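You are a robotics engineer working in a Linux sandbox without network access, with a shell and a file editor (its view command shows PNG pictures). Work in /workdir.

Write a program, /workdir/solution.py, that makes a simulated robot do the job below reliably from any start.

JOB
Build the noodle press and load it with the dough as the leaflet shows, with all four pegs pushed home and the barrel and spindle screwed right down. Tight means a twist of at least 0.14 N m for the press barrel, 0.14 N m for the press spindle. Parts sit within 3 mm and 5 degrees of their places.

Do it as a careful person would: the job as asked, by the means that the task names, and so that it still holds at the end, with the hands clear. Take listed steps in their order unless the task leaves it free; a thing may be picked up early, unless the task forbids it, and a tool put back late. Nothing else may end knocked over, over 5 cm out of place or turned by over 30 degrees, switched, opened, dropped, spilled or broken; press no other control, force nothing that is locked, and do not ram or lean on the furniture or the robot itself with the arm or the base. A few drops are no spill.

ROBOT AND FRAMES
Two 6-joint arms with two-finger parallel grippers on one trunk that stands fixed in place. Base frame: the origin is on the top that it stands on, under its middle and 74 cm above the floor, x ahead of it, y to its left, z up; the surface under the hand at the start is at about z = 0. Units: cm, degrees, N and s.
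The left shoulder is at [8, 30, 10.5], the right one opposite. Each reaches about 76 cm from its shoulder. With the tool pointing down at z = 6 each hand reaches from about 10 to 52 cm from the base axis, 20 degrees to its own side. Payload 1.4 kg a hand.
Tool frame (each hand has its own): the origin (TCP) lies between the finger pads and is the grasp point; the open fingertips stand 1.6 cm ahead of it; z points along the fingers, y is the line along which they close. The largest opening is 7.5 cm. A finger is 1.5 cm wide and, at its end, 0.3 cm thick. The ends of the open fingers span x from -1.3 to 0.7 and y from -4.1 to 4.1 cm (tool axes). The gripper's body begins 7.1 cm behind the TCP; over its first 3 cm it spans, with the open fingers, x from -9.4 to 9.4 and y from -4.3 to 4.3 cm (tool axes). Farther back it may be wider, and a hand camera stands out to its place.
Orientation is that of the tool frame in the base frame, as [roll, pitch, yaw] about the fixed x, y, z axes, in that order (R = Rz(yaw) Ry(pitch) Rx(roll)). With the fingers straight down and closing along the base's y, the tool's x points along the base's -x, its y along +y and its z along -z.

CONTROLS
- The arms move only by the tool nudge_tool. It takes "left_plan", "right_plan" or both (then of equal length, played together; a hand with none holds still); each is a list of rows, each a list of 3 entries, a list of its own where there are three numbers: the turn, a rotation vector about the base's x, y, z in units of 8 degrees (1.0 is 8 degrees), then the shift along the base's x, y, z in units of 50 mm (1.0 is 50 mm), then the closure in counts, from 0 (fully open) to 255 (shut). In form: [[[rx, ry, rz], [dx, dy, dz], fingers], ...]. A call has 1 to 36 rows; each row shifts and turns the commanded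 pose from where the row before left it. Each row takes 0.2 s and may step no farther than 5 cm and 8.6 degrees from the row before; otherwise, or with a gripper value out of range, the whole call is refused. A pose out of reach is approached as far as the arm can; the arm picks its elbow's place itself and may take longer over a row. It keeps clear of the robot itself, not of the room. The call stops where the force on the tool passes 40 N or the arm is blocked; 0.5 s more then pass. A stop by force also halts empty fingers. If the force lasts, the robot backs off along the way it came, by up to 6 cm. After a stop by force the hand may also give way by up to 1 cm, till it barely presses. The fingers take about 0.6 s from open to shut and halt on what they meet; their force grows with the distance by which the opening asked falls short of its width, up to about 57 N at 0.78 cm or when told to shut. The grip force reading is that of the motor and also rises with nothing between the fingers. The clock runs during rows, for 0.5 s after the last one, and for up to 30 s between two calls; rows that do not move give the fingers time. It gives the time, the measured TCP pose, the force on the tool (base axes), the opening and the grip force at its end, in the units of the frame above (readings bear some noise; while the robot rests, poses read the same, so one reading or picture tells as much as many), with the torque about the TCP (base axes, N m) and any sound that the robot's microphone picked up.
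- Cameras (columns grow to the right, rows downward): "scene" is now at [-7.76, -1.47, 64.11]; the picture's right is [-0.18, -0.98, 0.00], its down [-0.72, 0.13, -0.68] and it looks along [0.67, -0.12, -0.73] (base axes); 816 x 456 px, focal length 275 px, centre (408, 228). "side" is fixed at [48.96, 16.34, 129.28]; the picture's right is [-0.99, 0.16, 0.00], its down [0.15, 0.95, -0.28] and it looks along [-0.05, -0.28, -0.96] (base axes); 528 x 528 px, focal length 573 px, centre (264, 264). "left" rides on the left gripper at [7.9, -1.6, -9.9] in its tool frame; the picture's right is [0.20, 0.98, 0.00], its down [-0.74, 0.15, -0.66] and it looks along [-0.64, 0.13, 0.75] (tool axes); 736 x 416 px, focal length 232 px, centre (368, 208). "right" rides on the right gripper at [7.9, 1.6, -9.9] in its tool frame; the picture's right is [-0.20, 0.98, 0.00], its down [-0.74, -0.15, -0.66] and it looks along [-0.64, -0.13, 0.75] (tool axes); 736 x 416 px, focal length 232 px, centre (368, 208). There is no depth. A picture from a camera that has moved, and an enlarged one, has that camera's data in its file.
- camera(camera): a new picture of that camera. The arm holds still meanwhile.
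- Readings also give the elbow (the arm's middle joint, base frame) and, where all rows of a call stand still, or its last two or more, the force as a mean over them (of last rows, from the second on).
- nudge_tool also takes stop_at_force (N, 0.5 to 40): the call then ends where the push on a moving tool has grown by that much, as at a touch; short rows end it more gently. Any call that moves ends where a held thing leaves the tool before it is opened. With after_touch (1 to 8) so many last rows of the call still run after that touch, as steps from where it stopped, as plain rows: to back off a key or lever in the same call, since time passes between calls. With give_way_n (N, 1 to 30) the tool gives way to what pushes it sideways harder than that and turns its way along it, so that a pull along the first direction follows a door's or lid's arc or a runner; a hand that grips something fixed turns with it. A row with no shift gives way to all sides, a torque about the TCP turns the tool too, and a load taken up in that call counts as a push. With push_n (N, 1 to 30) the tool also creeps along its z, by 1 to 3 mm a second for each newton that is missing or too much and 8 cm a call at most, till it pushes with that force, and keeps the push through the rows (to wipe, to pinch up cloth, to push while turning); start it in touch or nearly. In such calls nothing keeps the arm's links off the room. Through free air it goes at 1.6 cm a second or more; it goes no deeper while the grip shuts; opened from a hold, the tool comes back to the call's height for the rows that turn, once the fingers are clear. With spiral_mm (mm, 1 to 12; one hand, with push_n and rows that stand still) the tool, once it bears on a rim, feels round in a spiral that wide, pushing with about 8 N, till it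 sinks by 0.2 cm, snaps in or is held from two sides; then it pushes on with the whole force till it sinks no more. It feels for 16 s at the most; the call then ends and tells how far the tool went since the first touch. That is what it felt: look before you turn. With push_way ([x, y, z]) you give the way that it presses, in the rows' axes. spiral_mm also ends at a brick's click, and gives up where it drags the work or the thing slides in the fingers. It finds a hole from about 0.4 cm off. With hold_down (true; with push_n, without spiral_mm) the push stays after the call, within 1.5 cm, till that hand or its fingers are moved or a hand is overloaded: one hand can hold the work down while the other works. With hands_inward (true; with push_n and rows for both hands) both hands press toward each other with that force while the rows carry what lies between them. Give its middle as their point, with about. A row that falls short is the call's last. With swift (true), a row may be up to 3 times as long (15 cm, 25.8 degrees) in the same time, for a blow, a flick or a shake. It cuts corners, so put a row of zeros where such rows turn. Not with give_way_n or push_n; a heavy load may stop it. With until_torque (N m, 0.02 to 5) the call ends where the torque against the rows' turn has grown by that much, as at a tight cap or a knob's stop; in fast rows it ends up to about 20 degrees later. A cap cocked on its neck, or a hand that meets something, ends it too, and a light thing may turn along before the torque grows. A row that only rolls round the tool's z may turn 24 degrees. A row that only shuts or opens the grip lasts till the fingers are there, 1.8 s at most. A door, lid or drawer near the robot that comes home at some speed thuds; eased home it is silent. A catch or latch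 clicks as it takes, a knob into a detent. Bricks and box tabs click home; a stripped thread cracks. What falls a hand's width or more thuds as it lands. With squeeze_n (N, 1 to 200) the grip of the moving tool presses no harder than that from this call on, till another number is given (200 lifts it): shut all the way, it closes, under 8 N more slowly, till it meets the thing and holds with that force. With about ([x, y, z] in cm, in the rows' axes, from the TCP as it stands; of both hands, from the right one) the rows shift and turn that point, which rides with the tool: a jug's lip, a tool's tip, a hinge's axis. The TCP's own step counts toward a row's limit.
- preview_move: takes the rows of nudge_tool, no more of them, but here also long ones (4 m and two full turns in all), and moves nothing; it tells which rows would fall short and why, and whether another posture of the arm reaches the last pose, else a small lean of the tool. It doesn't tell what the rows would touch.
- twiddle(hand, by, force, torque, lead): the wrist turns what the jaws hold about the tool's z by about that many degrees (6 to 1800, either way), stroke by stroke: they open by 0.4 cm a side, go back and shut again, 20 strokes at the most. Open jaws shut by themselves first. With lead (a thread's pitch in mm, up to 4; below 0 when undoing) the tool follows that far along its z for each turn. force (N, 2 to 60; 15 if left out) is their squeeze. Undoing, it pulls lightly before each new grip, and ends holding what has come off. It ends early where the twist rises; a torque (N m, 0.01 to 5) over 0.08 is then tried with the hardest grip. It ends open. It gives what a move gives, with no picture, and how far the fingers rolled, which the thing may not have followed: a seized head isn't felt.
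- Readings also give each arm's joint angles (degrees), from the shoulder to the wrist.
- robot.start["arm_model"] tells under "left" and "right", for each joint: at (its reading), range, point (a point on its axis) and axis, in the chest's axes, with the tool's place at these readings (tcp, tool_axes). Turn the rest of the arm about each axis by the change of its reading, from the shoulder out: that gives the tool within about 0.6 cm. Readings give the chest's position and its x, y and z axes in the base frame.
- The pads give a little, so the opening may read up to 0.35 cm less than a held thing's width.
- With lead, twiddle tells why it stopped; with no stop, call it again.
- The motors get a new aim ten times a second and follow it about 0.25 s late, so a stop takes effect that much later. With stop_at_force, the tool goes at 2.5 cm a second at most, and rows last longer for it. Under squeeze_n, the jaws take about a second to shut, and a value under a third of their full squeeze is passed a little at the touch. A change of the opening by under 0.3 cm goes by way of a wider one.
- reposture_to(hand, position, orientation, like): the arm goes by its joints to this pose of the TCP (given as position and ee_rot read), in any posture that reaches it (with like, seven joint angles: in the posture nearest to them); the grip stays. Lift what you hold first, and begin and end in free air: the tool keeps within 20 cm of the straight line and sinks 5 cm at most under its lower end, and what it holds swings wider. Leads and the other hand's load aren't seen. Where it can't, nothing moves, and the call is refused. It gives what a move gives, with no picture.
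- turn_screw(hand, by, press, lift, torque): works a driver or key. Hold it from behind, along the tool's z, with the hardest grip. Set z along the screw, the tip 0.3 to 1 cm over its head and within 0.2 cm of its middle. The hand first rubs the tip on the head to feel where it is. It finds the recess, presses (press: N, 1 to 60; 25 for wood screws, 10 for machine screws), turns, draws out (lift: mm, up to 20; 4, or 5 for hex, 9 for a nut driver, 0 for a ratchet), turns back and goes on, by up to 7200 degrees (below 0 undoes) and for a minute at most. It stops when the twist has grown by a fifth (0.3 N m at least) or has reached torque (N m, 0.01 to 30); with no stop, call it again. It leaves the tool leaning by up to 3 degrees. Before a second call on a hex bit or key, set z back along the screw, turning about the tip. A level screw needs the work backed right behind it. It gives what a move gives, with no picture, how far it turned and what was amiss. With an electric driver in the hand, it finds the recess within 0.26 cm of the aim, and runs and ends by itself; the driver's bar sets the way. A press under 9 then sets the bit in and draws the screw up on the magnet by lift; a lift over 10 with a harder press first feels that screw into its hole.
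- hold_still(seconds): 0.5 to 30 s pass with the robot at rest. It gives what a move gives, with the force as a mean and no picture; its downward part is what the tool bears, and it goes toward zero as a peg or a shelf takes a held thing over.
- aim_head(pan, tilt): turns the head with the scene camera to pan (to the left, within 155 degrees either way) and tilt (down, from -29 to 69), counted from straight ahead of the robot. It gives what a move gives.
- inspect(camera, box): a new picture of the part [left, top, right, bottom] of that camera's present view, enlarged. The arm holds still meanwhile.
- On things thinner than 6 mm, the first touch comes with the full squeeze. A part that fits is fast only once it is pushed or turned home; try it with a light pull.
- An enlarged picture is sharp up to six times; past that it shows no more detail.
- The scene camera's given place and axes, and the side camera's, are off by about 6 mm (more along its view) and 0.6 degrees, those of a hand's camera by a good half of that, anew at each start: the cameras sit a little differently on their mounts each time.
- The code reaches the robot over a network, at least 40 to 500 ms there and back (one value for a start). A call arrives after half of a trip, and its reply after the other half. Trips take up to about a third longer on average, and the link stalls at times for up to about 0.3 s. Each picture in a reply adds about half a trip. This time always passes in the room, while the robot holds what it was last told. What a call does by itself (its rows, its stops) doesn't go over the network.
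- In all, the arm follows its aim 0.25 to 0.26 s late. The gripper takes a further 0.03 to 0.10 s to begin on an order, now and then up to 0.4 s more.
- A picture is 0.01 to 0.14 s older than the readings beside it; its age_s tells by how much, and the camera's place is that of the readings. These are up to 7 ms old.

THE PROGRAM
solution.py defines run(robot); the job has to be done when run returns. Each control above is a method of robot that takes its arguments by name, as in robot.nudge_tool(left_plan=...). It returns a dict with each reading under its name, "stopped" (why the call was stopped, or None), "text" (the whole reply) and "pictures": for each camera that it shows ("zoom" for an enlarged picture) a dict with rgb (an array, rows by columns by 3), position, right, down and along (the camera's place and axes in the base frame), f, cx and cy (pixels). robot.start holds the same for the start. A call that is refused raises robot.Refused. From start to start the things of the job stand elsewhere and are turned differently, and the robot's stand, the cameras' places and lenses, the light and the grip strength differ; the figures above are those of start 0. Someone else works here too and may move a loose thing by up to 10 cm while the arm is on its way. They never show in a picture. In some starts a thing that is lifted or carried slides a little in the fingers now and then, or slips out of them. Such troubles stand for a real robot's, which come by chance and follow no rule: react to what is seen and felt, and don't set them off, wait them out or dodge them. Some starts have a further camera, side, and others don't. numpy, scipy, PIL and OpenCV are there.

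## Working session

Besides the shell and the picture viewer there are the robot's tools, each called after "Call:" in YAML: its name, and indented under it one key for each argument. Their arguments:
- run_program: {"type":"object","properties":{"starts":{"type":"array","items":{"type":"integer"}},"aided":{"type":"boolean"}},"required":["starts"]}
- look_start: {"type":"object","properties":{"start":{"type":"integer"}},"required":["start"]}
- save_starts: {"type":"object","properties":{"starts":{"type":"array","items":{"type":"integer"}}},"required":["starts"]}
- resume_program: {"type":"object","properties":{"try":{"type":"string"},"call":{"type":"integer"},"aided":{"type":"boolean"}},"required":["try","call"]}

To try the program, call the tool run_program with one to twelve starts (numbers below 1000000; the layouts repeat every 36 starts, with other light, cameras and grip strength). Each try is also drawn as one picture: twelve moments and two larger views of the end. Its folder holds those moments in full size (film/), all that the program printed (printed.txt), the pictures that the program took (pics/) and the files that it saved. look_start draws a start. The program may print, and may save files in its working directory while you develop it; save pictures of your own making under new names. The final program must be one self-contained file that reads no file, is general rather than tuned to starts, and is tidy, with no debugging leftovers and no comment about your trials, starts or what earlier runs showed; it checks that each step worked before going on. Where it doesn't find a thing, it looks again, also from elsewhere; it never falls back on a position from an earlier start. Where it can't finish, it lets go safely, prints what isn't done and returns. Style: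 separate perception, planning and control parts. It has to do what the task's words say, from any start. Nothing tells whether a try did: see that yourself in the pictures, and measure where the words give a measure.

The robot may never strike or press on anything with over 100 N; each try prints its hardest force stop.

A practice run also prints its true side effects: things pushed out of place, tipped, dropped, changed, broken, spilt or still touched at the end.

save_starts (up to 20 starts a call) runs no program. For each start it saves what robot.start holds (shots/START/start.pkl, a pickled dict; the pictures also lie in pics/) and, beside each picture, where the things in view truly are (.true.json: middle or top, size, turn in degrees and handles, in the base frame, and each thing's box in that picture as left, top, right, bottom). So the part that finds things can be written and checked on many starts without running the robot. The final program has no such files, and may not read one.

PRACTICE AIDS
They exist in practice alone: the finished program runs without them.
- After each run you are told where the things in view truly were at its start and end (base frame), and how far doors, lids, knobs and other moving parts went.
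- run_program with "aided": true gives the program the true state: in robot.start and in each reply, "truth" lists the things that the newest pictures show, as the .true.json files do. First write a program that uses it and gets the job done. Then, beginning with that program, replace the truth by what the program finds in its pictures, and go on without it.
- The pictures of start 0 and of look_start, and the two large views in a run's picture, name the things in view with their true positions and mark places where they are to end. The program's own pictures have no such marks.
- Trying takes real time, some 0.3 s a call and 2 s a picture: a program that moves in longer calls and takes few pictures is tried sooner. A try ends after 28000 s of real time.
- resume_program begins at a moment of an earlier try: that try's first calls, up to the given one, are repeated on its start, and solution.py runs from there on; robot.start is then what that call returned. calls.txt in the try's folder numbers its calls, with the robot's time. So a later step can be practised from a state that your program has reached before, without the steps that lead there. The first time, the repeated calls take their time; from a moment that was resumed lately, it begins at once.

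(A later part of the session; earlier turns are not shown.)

```bash
cd /workdir; cat src/32_finder.py src/40_eyes.py
```

```text
# ======================================================================
# Perception: finding things
# ======================================================================

# Mean and spread of log(red / green), log(green / blue) and log(green), against the grey of the table.
COLOURS = {'red wood': ((0.42, 0.33, -0.75), (0.075, 0.12, 0.65)),
           'pale wood': ((0.27, 0.50, -0.2), (0.055, 0.085, 0.6)),
           'tray wood': ((0.16, 0.29, -0.1), (0.04, 0.06, 0.5)),
           'dark wood': ((0.18, 0.09, -1.0), (0.07, 0.09, 0.4)),
           'brass': ((0.33, 1.25, -0.4), (0.16, 0.36, 0.9)),
           'white': ((0.02, 0.05, 0.5), (0.05, 0.09, 0.35)),
           'shaded white': ((0.02, 0.05, 0.0), (0.1, 0.2, 0.8)),
           'steel': ((0.0, -0.01, -0.3), (0.04, 0.05, 0.8))}
TABLE = np.array([(-6, -74), (68, 68)])


def grid(low, high, step):
    xs, ys = (np.arange(a, b + step / 2, step) for a, b in zip(low, high))
    return np.stack(np.meshgrid(xs, ys, [0.0]), -1).reshape(-1, 3)


class Colours:
    """How well each pixel of a view matches each material, from 0 to 1."""

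    def __init__(self, view):
        self.view = view
        self.logs = np.log(cv2.GaussianBlur(view.rgb, (0, 0), 0.8).astype(np.float32) + 4)
        table = grid((5, -55), (66, 55), 1.0)
        table = table[view.inside(view.project(table)) & (view.local(table)[:, 2] > 3)]
        table = table[~view.covered(table)]
        values = sample(self.logs, view.project(table)[None])[0] if len(table) > 200 else self.logs[::8, ::8]
        values = values.reshape(-1, 3)
        for tolerance in (0.3, 0.1):
            self.grey = np.median(values, 0) if tolerance < 0.2 else np.zeros(3)
            tint = np.ptp(values - self.grey, axis=1)
            values = values[tint <= max(tolerance, np.percentile(tint, 5))]
        self.grey = np.median(values, 0)

    def match(self, colour, points):
        """The match at the pixels of points, given as an array of shape (rows, columns, 3)."""
        pixels = self.view.project(points)
        cells = np.clip(np.round(pixels), 0, self.view.size - 1).astype(int)
        red, green, blue = np.moveaxis(self.logs[cells[..., 1], cells[..., 0]] - self.grey, -1, 0)
        mean, width = COLOURS[colour]
        off = sum(((value - m) / w) ** 2 for value, m, w in zip((red - green, green - blue, green), mean, width))
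        return np.where(self.view.inside(pixels, 0), 1 / (1 + (off / 5) ** 3), 0.0)


def resting_spread(world, thing, move, turn):
    """How far a thing's pose may be off: it lies flat, unless it lies across a tray's rim."""
    corners = apply(thing.T, thing.shape.vertices())
    floors = world.floor_at(corners[corners[:, 2] < corners[:, 2].min() + 1.2])
    leans = thing.kind in KIT and (np.ptp(floors) > 0 or 4 < tilt_of(thing.T) < 170)
    tilt, rise = (5.0, 0.35) if leans else (0.15, 0.04)
    if thing.kind.period == 0 and abs(thing.T[2, 2]) > 0.9:
        turn = 0.01
    return spread((tilt, tilt, turn), (move, move, rise))


def edge_on_spread(T, move):
    """How far a post may be off; as it is gripped edge-on, a picture then tells little of its distance and turn."""
    axes = np.kron(np.eye(2), T[:3, :3])
    return axes @ spread((0.15, 0.15, 0.3), (move, 0.04, 0.04)) @ axes.T


class Finder:
    """Finds things in a view by their colours and edges."""

    def __init__(self, view, world):
        self.view, self.world, self.colours = view, world, Colours(view)

    def guesses(self, kind, rest, area):
        """The few poses in an area at which a thing that rests so looks most likely."""
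        view, size = self.view, np.ptp(apply(rest, kind.shape.vertices()), axis=0)
        step = float(np.clip(size[:2].min() / 8, 0.4, 0.7)) if kind in KIT else 1.0
        spots = grid(*area, step)
        spots[:, 2] = self.world.floor_at(spots) * (kind in KIT)
        if kind.bulk < 12:
            spots = np.concatenate([spots] + [apply(T, grid((-11.5, -half), (11.5, half), step))
                                              for T, half in self.world.ledges()])
        middles = spots + UP * size[2] / 2
        around = grid((-1, -1), (1, 1), 1) * size[:2].min() * 0.3
        likely = (self.colours.match(kind.colour, middles[:, None] + around).mean(1) > 0.15)
        spots = spots[likely & (view.local(middles)[:, 2] > 4)]
        spots = spots[~view.covered(spots + UP * size[2] / 2)]
        if kind.period == 0 and abs(rest[2, 2]) > 0.9:
            sight_lines = spots - view.eye
            poses = shift(spots) @ rot_z(np.arctan2(sight_lines[:, 1], sight_lines[:, 0]) / RAD) @ rest
        else:
            pace = min(15.0, 1.5 * step / (size[:2].max() / 2) / RAD)
            yaws = np.arange(0, kind.period if rest is ORIGIN else 360, pace) if kind in KIT else np.arange(-130, -50, pace)
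            poses = (shift(spots)[:, None] @ rot_z(yaws) @ rest).reshape(-1, 4, 4)
        colour = np.concatenate([self.colours.match(kind.colour, apply(some, kind.core)).mean(1)
                                 for some in np.array_split(poses, len(poses) // 5000 + 1)])
        chosen = np.argsort(-colour)[:12000]
        chosen = chosen[colour[chosen] > 0.3]
        poses, score = poses[chosen], np.sqrt(colour[chosen])
        eyes = (inverse(poses) @ np.r_[view.eye, 1])[:, :3]
        _, groups = np.unique(np.round(unit(eyes) * 4) @ [1, 10, 100], return_inverse=True)
        for group in np.unique(groups):
            members = np.flatnonzero(groups == group)
            points, tangents, weights = kind.shape.visible_edges(eyes[members].mean(0), 90)
            pixels = view.project(apply(poses[members], points))
            ahead = view.project(apply(poses[members], points + 0.1 * tangents))
            edges = view.edge_map(0.75 * step * view.pixels_per_cm(poses[members[0], :3, 3]))
            score[members] *= edges.at(pixels, ahead - pixels) @ weights / weights.sum()
        picks = []
        if kind is POST and rest is ORIGIN:
            picks = [tray.T @ slot for tray in self.world.all(FRAME_TRAY) for slot in RACK]
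        while len(picks) < 2 + 2 * KIT.get(kind, 1) and len(score) and score.max() > 0.04:
            picks.append(poses[score.argmax()])
            near = np.linalg.norm(poses[:, :3, 3] - picks[-1][:3, 3], axis=1) < 3 * step
            score[near & (np.sum(poses[:, :3, :3] * picks[-1][:3, :3], (1, 2)) > 2)] = 0
        return picks

    def rate(self, thing, others):
        """Lays a thing on the view's edges, and tells how well the view bears it out, from 0 to 1."""
        sight = Sight(self.view, thing.shape, thing, [(other.shape, other) for other in others])
        doubt = resting_spread(self.world, thing, 0.5, min(25, 150 / thing.kind.bulk))
        quality = locate([sight], thing, [doubt, doubt], (0.35, 0.15))
        if thing.kind is SPINDLE:
            quality = find_bar([sight], thing)
        return quality * self.looks_like(thing, sight)

    def looks_like(self, thing, sight):
        """Near 1 if enough of the thing is in sight and has its colour."""
        core = apply(thing.T, thing.kind.core)
        seen = self.view.inside(self.view.project(core)) & ~sight.hidden(core)
        if seen.mean() < 0.3:
            return 0.0
        colour = self.colours.match(thing.kind.colour, core[seen]).mean()
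        return float(min(1.0, 0.15 + 1.2 * colour) * min(1.0, 0.55 + 0.6 * seen.mean()))

    def shows(self, points, without=None):
        """Which points the view shows, for all that is known to stand in the way."""
        others = [(thing.shape, thing) for thing in self.world.things if thing is not without]
        hidden = Sight(self.view, None, None, others).hidden(points)
        return self.view.inside(self.view.project(points)) & (self.view.local(points)[:, 2] > 3) & ~hidden

    def review(self):
        """Forgets the parts that the view should show and doesn't, and follows those that have shifted."""
        for thing in list(self.world.things):
            if self.shows(apply(thing.T, thing.kind.core), thing).mean() > (0.6 if thing.kind in KIT else 0.2):
                seen = copy.copy(thing)
                if self.rate(seen, [other for other in self.world.things if other is not thing]) < 0.42:
                    if thing.kind in KIT:
                        self.world.things.remove(thing)
                elif length(seen.centre - thing.centre) > 0.5:
                    thing.T = seen.T

    def find_trays(self):
        """Finds both trays, and from them how high and how level the camera truly is."""
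        trays = [Thing(kind, T) for kind, ys in ((FRAME_TRAY, (5, 66)), (FITTINGS_TRAY, (-60, -5)))
                 for T in self.guesses(kind, ORIGIN, np.c_[(24, 50), ys])[:1]]
        for tray in trays:
            tray.cov = resting_spread(self.world, tray, 3, 8)
        self.view.camera.cov = spread(0.7, 0.7)
        qualities = fit([Sight(self.view, tray.shape, tray) for tray in trays], (1.2, 0.8, 0.5, 0.3, 0.15))
        self.view.camera.cov = None
        self.world.things += [Thing(tray.kind, tray.T) for tray, quality in zip(trays, qualities) if quality > 0.4]

    def find(self, wanted, area=TABLE):
        """Adds to the world what it finds of the wanted kinds, up to so many of each."""
        wanted, added = dict(wanted), []
        for lying, good in ((False, 0.54), (True, 0.6)):
            found = []
            for kind in (kind for kind, count in wanted.items() if count > 0):
                for rest in kind.rests[1:] if lying else kind.rests[:1]:
                    found += [self.world.new_thing(kind, T) for T in self.guesses(kind, rest, area)]
            rated = [(self.rate(thing, self.world.things), thing) for thing in found]
            for score, thing in sorted(rated, key=lambda pair: -pair[0] - 0.004 * pair[1].kind.bulk):
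                if score > good - 0.1 and wanted[thing.kind] > 0 and not self.clashes(thing):
                    if self.rate(thing, self.world.things) > good and not self.clashes(thing):
                        self.world.things.append(thing)
                        added.append(thing)
                        wanted[thing.kind] -= 1
        return added

    def clashes(self, thing):
        """Whether a thing would be off the table, inside another, or only another's picture."""
        core, eye = apply(thing.T, thing.kind.core), self.view.eye
        for shape, T in self.world.bodies():
            if np.mean(Obstacles([(shape, T)]).gap(core[:, None]) < -0.1) > (0.3 if shape is LEAFLET else 0.15):
                return True
        behind = eye + 2 * (core - eye)
        for other in self.world.things:
            if other.kind.colour == thing.kind.colour or (thing.kind is DIE and other.kind in (BED, BEAM, BASE)):
                back = inverse(other.T)
                if other.shape.hides(apply(back, eye), apply(back, behind)).mean() > 0.6:
                    return True
        return False


# ======================================================================
# Perception: looking with the robot's cameras
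# ======================================================================

def camera_pose(picture):
    T = shift(picture['position'])
    T[:3, :3] = Rotation.from_matrix(np.c_[picture['right'], picture['down'], picture['along']]).as_matrix()
    return T


def stitch(wide, tiles, zoom):
    """One large picture from a wide one and enlarged parts of it."""
    size = tuple(np.round(np.array(wide['rgb'].shape[1::-1]) * zoom).astype(int))
    rgb = cv2.resize(wide['rgb'], size, interpolation=cv2.INTER_CUBIC)
    cx, cy, f = wide['cx'] * zoom, wide['cy'] * zoom, wide['f'] * zoom
    for tile in tiles:
        k = tile['f'] / f
        M = np.array([[k, 0, tile['cx'] - 0.5 - k * (cx - 0.5)], [0, k, tile['cy'] - 0.5 - k * (cy - 0.5)]])
        cv2.warpAffine(tile['rgb'], M, size, rgb, cv2.INTER_LINEAR | cv2.WARP_INVERSE_MAP, cv2.BORDER_TRANSPARENT)
    return {'rgb': rgb, 'f': f, 'cx': cx, 'cy': cy}


class Eyes:
    """Keeps the world and the arms' models up to date with what the cameras show."""
    SEEN, HELD = 0.45, 0.3      # how well a view has to bear out a thing on the table, and one in the hand
    NEAR = 30.0      # a hand's camera finds things up to so far away

    def __init__(self, robot, world, arms):
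        self.robot, self.world, self.arms = robot, world, arms
        self.scene = None      # the scene camera; the head stays where it is, so its pose is learnt once
        self.lenses = {camera: View(picture, None) for camera, picture in robot.start['pictures'].items()}

    def picture(self, camera):
        return self.robot.camera(camera=camera)['pictures'][camera]

    def enlarged(self, camera, view, low, high):
        """An enlarged picture that takes in these corners (pixels) of a camera's view."""
        size = view.size * np.clip(np.max((high - low) / view.size), 0.17, 1.0)
        corner = np.clip((low + high - size) / 2, 0, view.size - size)
        box = [int(round(value)) for value in np.r_[corner, corner + size]]
        return self.robot.inspect(camera=camera, box=box)['pictures']['zoom']

    def arm_covers(self, without=None):
        covers = [(arm_shape(arm.model, arm.q), ORIGIN, 0.4) for arm in self.arms if arm is not without]
        return covers + [(ARM_FEET, ORIGIN, 0.3)]

    def survey(self, area=TABLE):
        """A sharp view of an area of the table by the scene camera."""
        wide = self.picture('scene')
        self.scene = self.scene or Estimate(camera_pose(wide))
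        view = self.lenses['scene'] = View(wide, self.scene)
        pixels = view.project(np.r_[grid(*area, 2.0), [(52, np.clip(y, *area[:, 1]), 26) for y in (0, 60)]])
        low, high = np.clip([pixels.min(0), pixels.max(0)], 0, view.size)
        zoom = 8 / 3
        tile = view.size / zoom
        xs, ys = (np.linspace(a, max(a, b - t), int(np.ceil((b - a) / t))) for a, b, t in zip(low, high, tile))
        tiles = [self.enlarged('scene', view, np.array(corner), corner + tile) for corner in itertools.product(xs, ys)]
        return View(stitch(wide, tiles, zoom), self.scene, self.arm_covers())

    def sights(self, view, estimates):
        """A sight for each thing whose middle is in view; estimates maps things to their poses."""
        pairs = [(thing.shape, estimate) for thing, estimate in estimates.items()]
        sights = {}
        for thing, estimate in estimates.items():
            points = apply(estimate.T, thing.shape.vertices())
            if np.any(view.inside(view.project(points), -150) & (view.local(points)[:, 2] > 3)):
                sights[thing] = Sight(view, thing.shape, estimate, [pair for pair in pairs if pair[1] is not estimate])
        return sights

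    def map_table(self):
        """Finds trays and parts afresh, and settles the scene camera's pose by all of them together."""
        self.scene, self.world.things = None, []
        view = self.survey()
        finder = Finder(view, self.world)
        finder.find_trays()
        finder.find(KIT)
        for thing in self.world.things:
            thing.cov = resting_spread(self.world, thing, 2, 8)
        self.scene.cov = spread(0.3, 0.3)
        fit(list(self.sights(view, {thing: thing for thing in self.world.things}).values()))
        for estimate in self.world.things + [self.scene]:
            estimate.cov = None
        self.world.rack_posts()
        return self.blind_spots(finder)

    def review_table(self):
        """Looks the table over anew; gives the spots on it that the scene camera doesn't show."""
        finder = Finder(self.survey(), self.world)
        finder.review()
        finder.find(self.world.missing())
        self.world.rack_posts()
        return self.blind_spots(finder)

    def blind_spots(self, finder):
        spots = grid(*TABLE, 2.5) + UP
        spots = spots[Obstacles(self.world.bodies()).gap(spots[:, None]) > 0.5]
        return spots, ~finder.shows(spots)

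    def search_near(self, arm):
        """Looks for the missing parts with a hand's camera."""
        views = self.hand_views(arm)
        self.place_camera(arm, views)
        eye = views[0].eye[:2]
        area = np.clip([eye - self.NEAR, eye + self.NEAR], *TABLE)
        Finder(views[0], self.world).find(self.world.missing(), area)

    def near_sight(self, arm, q, spots):
        """Which spots a hand's camera would show from close by, with the arm in a posture."""
        camera = Estimate(arm.model.tool(q) @ arm.model.mount)
        covers = [(shape, T, 0.0) for shape, T in self.world.bodies()] + [(hand_shape(OPEN), arm.model.tool(q), 0.5)]
        view = self.lenses[arm.side].seen_from(camera, covers)
        view.riders = []
        shown = (view.inside(view.project(spots), 30) & (view.local(spots)[:, 2] > 3)
                 & (np.linalg.norm(spots[:, :2] - view.eye[:2], axis=1) < self.NEAR - 3))
        shown[shown] = ~view.covered(spots[shown])
        return shown

    def calibrate_fingers(self, arm):
        """Learns how the hand camera sits from its picture of the open fingers."""
        mount = Estimate(arm.model.mount, spread(0.3, 0.3))
        sight = Sight(View(self.picture(arm.side), mount), finger_outline(), Estimate(ORIGIN))
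        align([sight], mount)
        quality, = fit([sight], (0.3, 0.15, 0.1), {mount: arm.model.mount})
        if quality > self.SEEN:
            arm.model.mount = mount.T
        return quality > self.SEEN

    def hand_views(self, arm, focus=None):
        """The hand camera's view, and an enlarged one of the points of focus."""
        camera, back = arm.model.camera(arm.q), inverse(arm.model.mount)
        riders = [(hand_shape(arm.opening), back, 0.12)]
        views = [View(self.picture(arm.side), camera, self.arm_covers(arm), riders)]
        self.lenses[arm.side] = views[0]
        if focus is not None:
            pixels = views[0].project(focus)
            picture = self.enlarged(arm.side, views[0], pixels.min(0) - 25, pixels.max(0) + 25)
            views.append(View(picture, camera, views[0].covers, riders))
        return views

    def measure_held(self, arm, views):
        """Corrects where the held part sits in the hand; gives how well the views show it."""
        held, to_tool = arm.held, inverse(arm.tool)
        covers = [(thing.shape, to_tool @ thing.T, 0.1) for thing in self.world.things]
        sights = [Sight(view.seen_from(Estimate(arm.model.mount), covers), held.shape, held) for view in views]
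        firm = (0.8, 0.4, 0.8)      # a part seen end-on hardly shows its lean, so that is trusted till it has slipped
        doubts = [spread(firm, (0.15, 0.06, 0.15)), spread(firm, (0.8, 0.1, 0.8)), spread((3, 12, 5), (0.7, 0.15, 0.7))]
        if held.kind.give:      # its squashed outline says little about its distance
            axis = np.r_[0, 0, 0, held.T[:3, 2]]
            doubts = [spread(0.5, 0.02) + np.outer(axis, axis) * slide ** 2 for slide in (0.15, 0.5)] + doubts[2:]
        held.T = arm.taken
        quality = locate(sights, held, doubts, (0.35, 0.18, 0.09), 0.5 if held.kind.give else 0.62)
        if quality < self.HELD:
            held.T = arm.taken
        if np.any(np.greater(distance_between(arm.taken, held.T), (0.45, 2))):
            arm.taken = held.T
        if np.any(np.greater(distance_between(inverse(arm.grip.pose), held.T), (0.8, 7))):
            arm.grip = arm.grip._replace(pose=inverse(held.T))
        for view in views:
            view.riders.append((held.shape, inverse(arm.model.mount) @ held.T, 0.1))
        return quality

    def place_camera(self, arm, views, loose=()):
        """Fits the hand camera to the known things, and teaches the arm's model; loose things don't count."""
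        camera = views[0].camera
        start, doubt = camera.T, camera.cov
        for press in filter(self.world.is_press, self.world.things):
            press.T = level(shift(-press.T[2, 3] * UP) @ press.T)
        best = None
        for wide in (False, True):
            estimates = {thing: Estimate(thing.T, resting_spread(self.world, thing, 0.2, 0.7))
                         for thing in self.world.things}
            for thing in loose:
                if thing and (wide or not self.world.is_press(thing)):
                    estimates[thing].cov = resting_spread(self.world, thing, 1.0, 8)
            by_view = [self.sights(view, estimates) for view in views]
            camera.T, camera.cov = start, 4 * doubt
            if wide:
                align(list(by_view[0].values()), camera)
            camera.cov = doubt
            sights = [sight for sights in by_view for sight in sights.values()]
            fit(sights, (0.5, 0.25, 0.1), {camera: start})
            weight = sum(sight.weights.sum() for sight in sights)
            quality = sum(sight.weights @ sight.support for sight in sights) / (weight + 10)
            if best is None or quality > best[0]:
                best = quality, camera.T, camera.cov, estimates, by_view
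            if quality > 0.62:
                break
        quality, camera.T, camera.cov, estimates, by_view = best
        if quality > 0.35:
            arm.model.learn(arm.q, camera)
        else:
            camera.T = start
        camera.cov = None
        return quality, estimates

    def measure(self, thing, views, doubts):
        """Corrects a thing's pose if the views show it; gives how well they do."""
        estimate = Estimate(thing.T)
        others = [(other.shape, other) for other in self.world.things if other is not thing]
        sights = [Sight(view, thing.shape, estimate, others) for view in views]
        quality = locate(sights, estimate, doubts, (0.4, 0.2, 0.09), 0.66)
        if thing.kind is SPINDLE:
            quality = find_bar(sights, estimate)
        if quality > self.SEEN:
            thing.T = estimate.T
        return quality

    def look(self, arm, thing=None, focus=None):
        """Looks with a hand's camera; tells whether it shows the held part, and the thing if one is given."""
        views = self.hand_views(arm, focus)
        if arm.held and self.measure_held(arm, views) < self.HELD:
            return False
        edge_on = thing and thing.kind is POST and thing.upright()
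        quality, estimates = self.place_camera(arm, views, [] if edge_on else [thing])
        if not thing:
            return bool(arm.held) or quality > self.SEEN
        before, thing.T = thing.T, estimates[thing].T
        if edge_on:
            for tray in self.world.all(FRAME_TRAY):
                thing.T = racked(thing.T, estimates[tray].T)
            doubts = [edge_on_spread(thing.T, move) for move in (0.25, 0.8)]
        else:
            near = (0.2, 0.8) if self.world.is_press(thing) else (0.4, 3)
            doubts = [resting_spread(self.world, thing, *size) for size in (near, (0.8, min(15, 80 / thing.kind.bulk)))]
        if self.measure(thing, views, doubts) > self.SEEN:
            return True
        thing.T = before
        return False

    def head_view(self, focus):
        """An enlarged view of some points by the scene camera, whose pose may be corrected by what it shows."""
        wide = self.lenses['scene']
        pixels = wide.project(focus)
        picture = self.enlarged('scene', wide, pixels.min(0) - 15, pixels.max(0) + 15)
        return View(picture, Estimate(self.scene.T, spread(0.2, 0.3)), self.arm_covers())

    def look_from_head(self, arm, focus):
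        """Measures the held part against the press with the scene camera; tells whether it shows both."""
        if self.measure_held(arm, self.hand_views(arm)) < self.HELD:
            return False
        press, view = self.world.one(BASE), self.head_view(focus)
        head, hand = view.camera, arm.model.camera(arm.q)
        load = Shape().joined(arm.held.shape, inverse(arm.model.mount) @ arm.held.T)
        sights = [Sight(view, press.shape, press, [(load, hand)]), Sight(view, load, hand, [(press.shape, press)])]
        expected = {head: head.T, hand: hand.T}
        align(sights[:1], head, 400)
        align(sights[1:], hand, 400)
        seen = min(fit(sights, (0.4, 0.2, 0.1), expected)) > self.SEEN
        if seen:
            arm.model.learn(arm.q, hand)
        return seen

    def look_at_seat(self, arm, seat, place, doubts):
        """Measures a part that is expected at a place in the base's frame; gives its pose there, or None."""
        press, taken = self.world.one(BASE), self.world.seated.get(seat)
        corners = apply(press.T @ place, seat.kind.shape.vertices())
        views = self.hand_views(arm, corners if seat.kind.bulk < 12 else None)
        self.world.set_seat(seat, place)
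        self.place_camera(arm, views, [press])
        self.measure(press, views, [spread((0.15, 0.15, 0.8), (0.2, 0.2, 0.06)), spread((0.2, 0.2, 2), (0.5, 0.5, 0.1))])
        self.world.set_seat(seat, None)
        part = Thing(seat.kind, press.T @ place)
        quality = self.measure(part, views, doubts)
        self.world.set_seat(seat, taken)
        found = inverse(press.T) @ part.T
        return found if quality > self.SEEN and seat.distance(found) > -0.45 else None

    def dough_in_barrel(self):
        """Whether the scene camera shows the dough's white top down in the barrel."""
        press = self.world.one(BASE)
        view = self.head_view(apply(press.T, press.shape.vertices()))
        sights = [Sight(view, press.shape, press)]
        align(sights, view.camera, 400)
        fit(sights)
        eye = apply(inverse(press.T), view.eye)
        top = grid((-1.2, -1.2), (1.2, 1.2), 0.2) + PLUNGER_Z * UP
        mouth = top + (eye - top) * (BARREL_TOP - PLUNGER_Z) / (eye[2] - PLUNGER_Z)
        top = top[(np.hypot(*top[:, :2].T) < 1.3) & (np.hypot(*mouth[:, :2].T) < 1.7)]
        return Colours(view).match('shaded white', apply(press.T, top)[None]).mean() > 0.5
```

```bash
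cd /workdir; cat src/52_holds.py src/54_planner.py
```

```text
# ======================================================================
# Planning: how to hold a part, and where to put it
# ======================================================================

# A hold: the tool's pose on the part, the part's pose, and where the empty hand comes from or leaves to.
Hold = namedtuple('Hold', 'cost grip tool part back')
FINGER_GAP = 0.9
BACK_OFF = 4.5
HOVER = 2.2         # the base is carried so high
STANDOFF = 1.2      # a part waits so far from the press before it goes in


def opening_for(width, gap=FINGER_GAP):
    return np.minimum(width + 2 * gap, OPEN)


def best_holds(room, grips, poses, way, shunned, gap=FINGER_GAP, extra=0.0):
    """For each grip the best hold on a part at one of poses, from which it can be shifted along way.

    Holds near the shunned poses of the tool, at which something has gone wrong, cost more."""
    tools = poses @ np.array([grip.pose for grip in grips])[:, None]
    poses = np.broadcast_to(poses, tools.shape)
    widths = np.array([grip.width for grip in grips])[:, None] + np.zeros(tools.shape[:2])

    def add(cost, moved_tools, opening, share):
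        alive = np.isfinite(cost)
        cost = cost.copy()
        if alive.any():
            cost[alive] += share * room.cost(moved_tools[alive], opening[alive])
        return cost

    cost = add(np.zeros(widths.shape) + extra, tools, opening_for(widths, gap), 1.0)
    for T in shunned:
        cost += 2.5 * ((np.linalg.norm(tools[..., :3, 3] - T[:3, 3], axis=-1) < 7)
                       & (np.sum(tools[..., :3, :3] * T[:3, :3], (-1, -2)) > 1 + 2 * np.cos(14 * RAD)))
    for offset in way:
        cost = add(cost, shift(offset) @ tools, widths, 0.7 / len(way))
    backward = -tools[..., :3, 2]
    options = []
    level_way = unit(backward * [1, 1, 0] + 0.1 * UP)
    for direction, lean, price in ((backward, 0, 0.0), (UP + 0 * backward, 0, 0.1), (level_way, 10, 0.2)):
        option = np.where(np.sum(direction * backward, -1) < 0.55, np.inf, cost + price)
        back, half_way = (shift(share * BACK_OFF * direction) @ tools @ rot_y(-share * lean) for share in (1, 0.5))
        for stop in (back, half_way):
            option = add(option, stop, opening_for(widths, gap), 0.25)
        options.append((option, back))
    costs, backs = (np.array(values) for values in zip(*options))
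    holds = []
    for g, grip in enumerate(grips):
        option, p = np.unravel_index(costs[:, g].argmin(), costs[:, g].shape)
        holds.append(Hold(costs[option, g, p], grip, tools[g, p], poses[g, p], backs[option, g, p]))
    return holds


def lift_for(kind, T=None, bodies=()):
    """How far a part is raised when it is taken at T; one that sits in the press has to come clear of it."""
    least = {POST: 3.5, BASE: HOVER}.get(kind, 2.5)
    if T is None or kind is BASE or T[2, 3] < BASE_TOP:
        return least
    heights = np.arange(least, 20)
    return heights[np.argmax(Obstacles(bodies).gap(apply(shift(np.outer(heights, UP)) @ T, kind.skin)) > 0.1)]


ASKEW = np.array(list(itertools.product((0, -15, 15, -28, 28), (0, -10, 10))))      # degrees of turn and of lean


def askew_poses(grip):
    """Poses beside a peg's own from which the shutting fingers turn it into this grip."""
    pad, across = apply(grip.pose, (0.1, 0, 0.9)), np.cross(grip.pose[:3, 1], UP)
    rise = np.abs(np.sin(ASKEW[:, 1] * RAD)) * (grip.width / 2 + 1.2)
    return shift(np.outer(rise, UP)) @ turned_about(pad, UP, ASKEW[:, 0]) @ turned_about(pad, across, ASKEW[:, 1])


def holds_on_table(model, bodies, floor, kind, T, grips, shunned=(), askew=False):
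    """The holds for picking a part up at T, or for putting it down there."""
    room = Room(model, bodies, [(kind.shape, T)], floor)
    poses = np.array([askew_poses(grip) for grip in grips]) if askew else kind.turns
    extra = np.abs(ASKEW) @ (0.03, 0.12) if askew else 0.0
    lift = lift_for(kind, T, bodies)
    way = np.outer(np.linspace(0, lift, int(lift / 4) + 2)[1:], UP)
    return best_holds(room, grips, T @ poses, way, shunned, extra=extra)


def holds_at_seat(model, bodies, press, seat, grips, shunned=()):
    """The holds for bringing a part to its seat."""
    T = press @ shift(seat.offset(seat.drop)) @ seat.pose
    distances = np.linspace(seat.drop, seat.travel + STANDOFF, int((seat.travel - seat.drop) / 4) + 2)[1:]
    way = [press[:3, :3] @ (seat.offset(distance) - seat.offset(seat.drop)) for distance in distances]
    room = Room(model, bodies, [(seat.kind.shape, T)])
    return best_holds(room, grips, T @ seat.kind.turns, way, shunned, 0.5)


# A move: an arm takes a part by a hold; put is where it sets it down for a new grip, if it has to.
Move = namedtuple('Move', 'cost arm part take put')
# A turning: each stroke begins with the grip at this heading on the press and turns clockwise by span.
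Turning = namedtuple('Turning', 'cost arm grip heading span')


def total(hold):
    return hold.cost + hold.grip.cost


def gap_to_base(poses, points):
    """About the least level gap between points and a base, for many poses or many sets of points."""
    local = np.abs(apply(inverse(poses), points))
    return np.maximum(local[..., 0] - 11.5, local[..., 1] - 5.5).min(-1)


def feasible(holds, count):
    return sorted((hold for hold in holds if np.isfinite(hold.cost)), key=total)[:count]


def least_cost(holds_by_arm):
    return min((total(hold) for holds in holds_by_arm.values() for hold in holds), default=np.inf)


class Planner:
    """Chooses the press's site, and the arm and the grip for each part."""
    PARK = np.r_[-30, FOLDED]
    REGRIP = 3.5      # what it costs to put a part down and take it anew

    def __init__(self, world, arms):
        self.world, self.arms = world, arms
        self.site = None
        self.reserved = None      # poses of the base that no part may be set down near
        self.shunned = []         # poses of a tool at which something has gone wrong in this step

    def bodies(self, arm, without=()):
        """What is in an arm's way while the other one is parked."""
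        other, = (one for one in self.arms if one is not arm)
        return self.world.bodies(without) + [(arm_shape(other.model, self.PARK), ORIGIN)]

    def on_table(self, arm, part, T, grips, askew=False):
        floor = min(apply(T, part.kind.shape.vertices())[:, 2].min(), self.world.floor_at(T[:3, 3]) + 0.15)
        return holds_on_table(arm.model, self.bodies(arm, [part]), floor, part.kind, T, grips, self.shunned, askew)

    def takes(self, part):
        """For each arm the handiest holds on a part that is to be set down elsewhere."""
        kind = part.kind
        grips, askew = kind.grips + kind.spare + kind.rescue * (not part.upright()), kind is PEG and part.upright()
        return {arm: feasible(self.on_table(arm, part, part.T, grips, askew), 6) for arm in self.arms}

    def at_seat(self, arm, seat, grips):
        return holds_at_seat(arm.model, self.bodies(arm), self.world.one(BASE).T, seat, grips, self.shunned)

    def choose_site(self):
        """A place for the base between the trays, at which the arms can do every step."""
        base, trays = self.world.one(BASE), self.world.trays()
        sites = np.array([shift(x, y, 0) @ rot_z(90 + 0.7 * azimuth((x - 6, y)) + turn)
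                          for x in np.arange(29, 42, 1.5) for y in np.arange(-16, 24, 1.0)
                          for turn in (-30, -20, -10, 0, 10, 20, 30)])
        skins = apply(sites, BASE.skin)
        x, y = sites[:, 0, 3], sites[:, 1, 3]
        turn = np.arctan2(sites[:, 1, 0], sites[:, 0, 0]) / RAD - 90 - 0.7 * np.arctan2(y, x - 6) / RAD
        gap = Obstacles([(tray.shape, tray.T) for tray in trays]).gap(skins)
        cost = ((x - 34) / 3.5) ** 2 + (y / 9) ** 2 + (turn / 12) ** 2 + 0.5 * (3 - gap) ** 2
        cost[(gap < 0.8) | (self.world.floor_at(skins).max(1) > 0)] = np.inf
        for part in self.world.things:
            if part.kind in KIT and part is not base:
                cost += 1.5 * self.crowds_site(sites, part)
        best = np.inf, None
        for _ in range(14):
            k = cost.argmin()
            if np.isinf(cost[k]) or cost[k] > best[0] - 6:
                break
            work = self.work_at(sites[k])
            best = min(best, (0.5 * cost[k] + work, sites[k]), key=lambda pair: pair[0])
            cost[(np.hypot(x - x[k], y - y[k]) < 2.5) & (abs(turn - turn[k]) < 5)] = np.inf
        if best[1] is None:
            raise Stuck('there is no place on the table at which the arms can build the press')
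        self.site = best[1]

    @staticmethod
    def crowds_site(sites, part):
        """Whether a part is in the way of a press at each of these sites."""
        return gap_to_base(sites, apply(part.T, part.kind.skin)) < (1.5 if part.kind is POST else 3.0)

    def in_the_way(self, way):
        """The parts that the base would come too near on a way, or at its end."""
        found = []
        for part in self.world.things:
            if part.kind in KIT and part.kind is not BASE:
                gaps = gap_to_base(way, apply(part.T, part.kind.skin))
                if gaps.min() < min(1.5, gaps[0] - 0.2) or self.crowds_site(way[-1], part):
                    found.append(part)
        return found

    def way_for_base(self):
        """Level poses that lead the base to the site, past as few parts as may be."""
        base = self.world.one(BASE)
        start = shift(*base.T[:2, 3], 0) @ rot_z(yaw_of(base.T))
        fixed = Obstacles(self.world.bodies([thing for thing in self.world.things if thing.kind in KIT]))
        turn = wrap(yaw_of(self.site) - yaw_of(start), 180)
        middle = (start[:3, 3] + self.site[:3, 3]) / 2
        best = np.inf, None
        for turn, aside, share in itertools.product((turn, turn - np.copysign(180, turn)), grid((-8, -8), (8, 8), 4),
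                                                    (0.5, 0, 1)):
            via = shift(middle + aside) @ rot_z(yaw_of(start) + share * turn)
            goal = shift(self.site[:3, 3]) @ rot_z(yaw_of(start) + turn)
            way = np.r_[start[None], straight(start, via, 2), straight(via, goal, 2)]
            cost = 0.1 * length(aside) + 0.02 * abs(turn) + 0.3 * abs(share - 0.5)
            if abs(turn) < 115 and cost < best[0]:
                gaps = fixed.gap(apply(shift(HOVER * UP) @ way, BASE.skin))
                cost += 30 * (gaps.min() < min(0.7, gaps[0] - 0.2))
                cost += sum(30 if part.kind is POST else 2 for part in self.in_the_way(way))
                best = min(best, (cost, way), key=lambda pair: pair[0])
        self.reserved = best[1]
        return best[1]

    def move_along(self, way):
        """The move that brings the base farthest along a way; it is put down on the last of the poses given."""
        base = self.world.one(BASE)
        flat = self.world.floor_at(apply(way, BASE.skin)).max(1) == 0
        best = Move(np.inf, None, base, None, None)
        for arm in self.arms:
            room = Room(arm.model, self.bodies(arm, [base]))
            for take in feasible(self.on_table(arm, base, base.T, BASE.grips), 120):
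                tools = way @ inverse(base.T) @ take.tool
                costs = np.maximum(room.reach_cost(tools)[1], room.reach_cost(shift(HOVER * UP) @ tools)[1])
                ends = np.flatnonzero(np.isfinite(np.cumsum(costs)) & flat)
                if len(ends) and ends[-1] > 0:
                    end = ends[-1] + 1
                    cost = total(take) + costs[:end].max() + (end < len(way)) * (4 + 6 * (1 - end / len(way)))
                    if cost < best.cost:
                        cost += room.cost(shift(0.5 * HOVER * UP) @ tools[:end], OPEN).max()
                        best = min(best, Move(cost, arm, base, take, way[:end]), key=lambda move: move.cost)
        if np.isinf(best.cost):
            raise Stuck('no arm can bring the base between the arms')
        return best

    def work_at(self, site):
        """How awkward all steps together are with the base at a site, even if it turns a little there."""
        world = World()
        world.things = self.world.trays() + [Thing(BASE, site)]
        trial, work = Planner(world, self.arms), 0.0
        for seat in LEAFLET_ORDER:
            for turn in (-5, 2, 0) if seat.kind is BEAM else (0,):
                world.one(BASE).T = site @ rot_z(turn)
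                work += min(total(hold) for arm in self.arms for hold in trial.at_seat(arm, seat, seat.kind.grips))
            world.set_seat(seat, seat.pose)
            try:
                work += total(trial.pinch_for(seat)[1]) if seat.kind is PEG else 0
                work += trial.turning_for(seat).cost - 2 if seat.kind in TURNING_GRIPS else 0
            except Stuck:
                return np.inf
            if np.isinf(work):
                break
        return work

    def spots(self, part, rest, away_from_site=1.5):
        """Poses at which a part could rest so with room round it, and how tight it is there."""
        kind = part.kind
        yaws = np.arange(0, (kind.period or 1) if rest is ORIGIN else 360, 20)
        poses = (shift(grid((6, -56), (62, 56), 3.5))[:, None] @ rot_z(yaws) @ rest).reshape(-1, 4, 4)
        floors = self.world.floor_at(apply(poses, kind.skin))
        poses[:, 2, 3] += floors.max(1)
        skins = apply(poses, kind.skin)
        gap = Obstacles(self.world.bodies([part])).gap(skins)
        from_site = gap_to_base(self.site, skins)
        from_way = np.min([gap_to_base(T, skins) for T in self.reserved], 0)
        free = (np.ptp(floors, axis=1) == 0) & (gap > 1.0) & (from_site > away_from_site) & (from_way > 2.2)
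        return poses[free], (0.4 * (3 - gap) + 2 * np.exp(-from_site / 6))[free]

    def reach_costs(self, arm, kind, poses, holds):
        """For each hold's grip and each pose, a first guess at the cost from the arm's reach alone."""
        turns = kind.turns[::2] if len(kind.turns) > 2 else kind.turns
        room = Room(arm.model, [])
        return np.array([total(hold) + room.reach_cost(poses[:, None] @ turns @ hold.grip.pose)[1].min(1)
                         for hold in holds]).reshape(len(holds), len(poses))

    def regrip(self, part, takes, gives, away_from_site=1.5):
        """The best move that takes a part by one of takes, and sets it down for one of gives."""
        poses, cost = self.spots(part, ORIGIN, away_from_site)
        cost = cost + 0.01 * np.linalg.norm(poses[:, :3, 3] - part.T[:3, 3], axis=1)
        guess = cost.copy()
        for holds in (takes, gives):
            guess += np.concatenate([self.reach_costs(arm, part.kind, poses, holds[arm]) for arm in holds]
                                    + [np.full((1, len(poses)), np.inf)]).min(0)
        best = Move(np.inf, None, part, None, None)
        for tried in range(70):
            k = guess.argmin()
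            if np.isinf(guess[k]) or (tried > 12 and guess[k] > best.cost - 1.0):
                break
            guess += 0.25 * (np.linalg.norm(poses[:, :3, 3] - poses[k, :3, 3], axis=1) < 6)
            guess[k] = np.inf
            put, again = (min(((total(a) + b.cost, arm, a, b) for arm in holds if holds[arm] for a, b in
                               zip(holds[arm], self.on_table(arm, part, poses[k], [h.grip for h in holds[arm]]))),
                              key=lambda option: option[0]) for holds in (takes, gives))
            if put[0] + again[0] + cost[k] < best.cost:
                best = Move(put[0] + again[0] + cost[k], put[1], part, put[2], poses[k])
        return best

    def spot_near(self, point, arm, part, grip, rest):
        """A pose near a point at which an arm can set a part down so, or None."""
        poses, cost = self.spots(part, rest, -20 if part.kind is BASE else 1.5)
        cost = cost + 0.08 * np.linalg.norm(poses[:, :3, 3] - point, axis=1)
        cost += self.reach_costs(arm, part.kind, poses, [Hold(0, grip, None, None, None)])[0]
        options = ((self.on_table(arm, part, poses[k], [grip])[0].cost, poses[k]) for k in np.argsort(cost)[:40])
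        return next((T for cost, T in options if np.isfinite(cost)), None)

    def spot_for(self, arm):
        """A pose near by at which an arm can set down the part that it holds, upright if it can."""
        part = arm.held
        for rest in [ORIGIN] + part.kind.hanging(arm.grip):
            spot = self.spot_near(arm.tool[:3, 3], arm, part, arm.grip, rest)
            if spot is not None:
                return spot
        raise Stuck('there is no place to set the %s down' % part.kind.name)

    def rescue(self, part):
        """A move that brings a part before an arm, as nearly upright as may be; let go, it tips the rest of the way."""
        kind = part.kind
        options = [Move(total(take) + tilt_of(rest) / 8, arm, part, take, rest) for arm in self.arms
                   for take in feasible(self.on_table(arm, part, part.T, kind.grips + kind.spare + kind.rescue), 30)
                   for rest in kind.hanging(take.grip)[:3]]
        for move in sorted(options, key=lambda move: move.cost)[:12]:
            spot = self.spot_near(move.arm.linkage.foot * [1, 0.9, 0] + 28 * X, move.arm, part, move.take.grip, move.put)
            if spot is not None:
                return move._replace(put=spot)
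        return Move(np.inf, None, part, None, None)

    def next_move(self, parts, gives):
        """The first move toward having one of parts in a hand by one of the grips of gives."""
        best = min((Move(total(take) + give.cost, arm, part, take, None) for part in parts for arm in gives
                    for take, give in zip(self.on_table(arm, part, part.T, part.kind.grips), gives[arm])),
                   key=lambda move: move.cost)
        ends = {arm: feasible(gives[arm], 4) for arm in gives}
        if best.cost > least_cost(ends) + self.REGRIP:
            takes = {part: self.takes(part) for part in parts}
            for part in sorted(parts, key=lambda part: least_cost(takes[part]))[:2]:
                move = self.regrip(part, takes[part], ends)
                best = min(best, move._replace(cost=move.cost + self.REGRIP - 1.5), key=lambda move: move.cost)
        for part in parts:
            if np.isinf(best.cost) and any(ends.values()):
                best = self.rescue(part)
        if np.isinf(best.cost):
            raise Stuck('no arm can take the %s and bring it to its place' % parts[0].kind.name)
        return best

    def move_to_seat(self, seat):
        parts = self.world.all(seat.kind)
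        if not parts:
            raise Stuck('the %s is not found' % seat.name)
        press = Obstacles([(self.world.press_shape(), self.world.one(BASE).T)])
        parts = [part for part in parts if part.bottom() > 1.5 and press.gap(apply(part.T, part.kind.skin)[None]) < 0.5
                 ] or parts      # one that lies on the press is in the way, so it goes first
        return self.next_move(parts, {arm: self.at_seat(arm, seat, seat.kind.grips) for arm in self.arms})

    def view_of(self, seat):
        """The arm and the hold from before which a hand's camera shows a seat."""
        options = [(arm, hold) for arm in self.arms
                   for hold in holds_at_seat(arm.model, self.bodies(arm, [seat]), self.world.one(BASE).T, seat,
                                             seat.kind.grips, self.shunned)]
        arm, hold = min(options, key=lambda option: total(option[1]))
        if np.isinf(hold.cost):
            raise Stuck('no arm gets to the place of the %s' % seat.name)
        return arm, hold

    def pinch_for(self, seat):
        """The arm and the hold for pushing a peg home."""
        T = self.world.one(BASE).T @ seat.pose
        options = [(arm, hold) for arm in self.arms
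                   for hold in best_holds(Room(arm.model, self.bodies(arm)), PINCHES, T[None], [], self.shunned)]
        arm, hold = min(options, key=lambda option: total(option[1]))
        if np.isinf(hold.cost):
            raise Stuck('no arm can push the %s home' % seat.name)
        return arm, hold

    def turning_for(self, seat):
        """The best way to screw a part down, stroke by stroke."""
        kind, step = seat.kind, 5.0
        places = self.world.one(BASE).T @ shift(np.outer((0, seat.drop), UP)) @ seat.pose
        headings = np.arange(0, 360, step)
        options = []
        for arm in self.arms:
            room = Room(arm.model, self.bodies(arm, [seat]), [(kind.shape, places[1])])
            for grip in TURNING_GRIPS[kind]:
                tools = places[:, None] @ rot_z(headings) @ grip.pose
                costs = room.cost(tools.reshape(-1, 4, 4), opening_for(grip.width, 0.6)).reshape(2, -1).max(0)
                for span in (105, 95, 90) if kind is SPINDLE else (70, 60, 45):
                    worst = np.max([np.roll(costs, k) for k in range(int(span / step) + 1)], 0)
                    k = worst.argmin()
                    options.append(Turning(worst[k] + grip.cost + 120 / span, arm, grip, headings[k], span))
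        best = min(options, key=lambda option: option.cost)
        if np.isinf(best.cost):
            raise Stuck('no arm can screw the %s down' % seat.name)
        return best

    def move_off_site(self, part):
        """A move that sets a part down away from the site, handy for its own step."""
        seat = next(seat for seat in LEAFLET_ORDER if seat.kind is part.kind)
        gives = {arm: feasible(holds_at_seat(arm.model, [], self.site, seat, part.kind.grips), 6) for arm in self.arms}
        move = self.regrip(part, self.takes(part), gives, 4.5)
        if np.isinf(move.cost):
            move = self.rescue(part)
        if np.isinf(move.cost):
            raise Stuck('the %s cannot be moved out of the way' % part.kind.name)
        return move

    def lookouts(self, arm):
        """Postures all round the arm's foot, high over the table, from which to search it."""
        places = [(arm.linkage.foot * [1, 1, 0] + radius * rot_z(bearing)[:3, 0] + 16 * UP, bearing)
                  for radius in (21, 30, 40) for bearing in np.arange(-100, 101, 20)]
        tools = [hand_at(place, bearing + turn, 10) for place, bearing in places for turn in (0, -70, 70)]
        return self.roomy(arm, np.array(tools))

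    def roomy(self, arm, tools):
        """The postures for those poses of the tool that are far from all things, the easiest first."""
        room = Room(arm.model, self.bodies(arm))
        q, cost = room.reach_cost(tools)
        q, cost = q[np.isfinite(cost)], (cost + 0.03 * np.arange(len(cost)))[np.isfinite(cost)]
        if not len(q):
            return q
        roomy = np.all(room.leeway(q, OPEN, None) > [2.9, 8], 1)
        return q[roomy][np.argsort(cost[roomy])]

    def viewpoints(self, arm, target, variant):
        """Postures high over the table from which the hand camera sees a point, the roomiest first."""
        foot = arm.linkage.foot
        tilt, swing, roll, aside = ((8, 0, 0, 0), (22, 14, 30, 25), (15, -14, -30, -25), (30, 0, 0, 40))[variant]
        tools = []
        for radius, extra in itertools.product((22, 27, 33), (0, -12, 12, -30, 30)):
            place = foot + radius * rot_z(azimuth(target - foot) + aside + extra)[:3, 0]
            place[2] = 14 + tilt / 5
            tools.append(hand_at(place, azimuth(target - place), tilt) @ rot_x(swing) @ rot_z(roll))
        return self.roomy(arm, np.array(tools))
```

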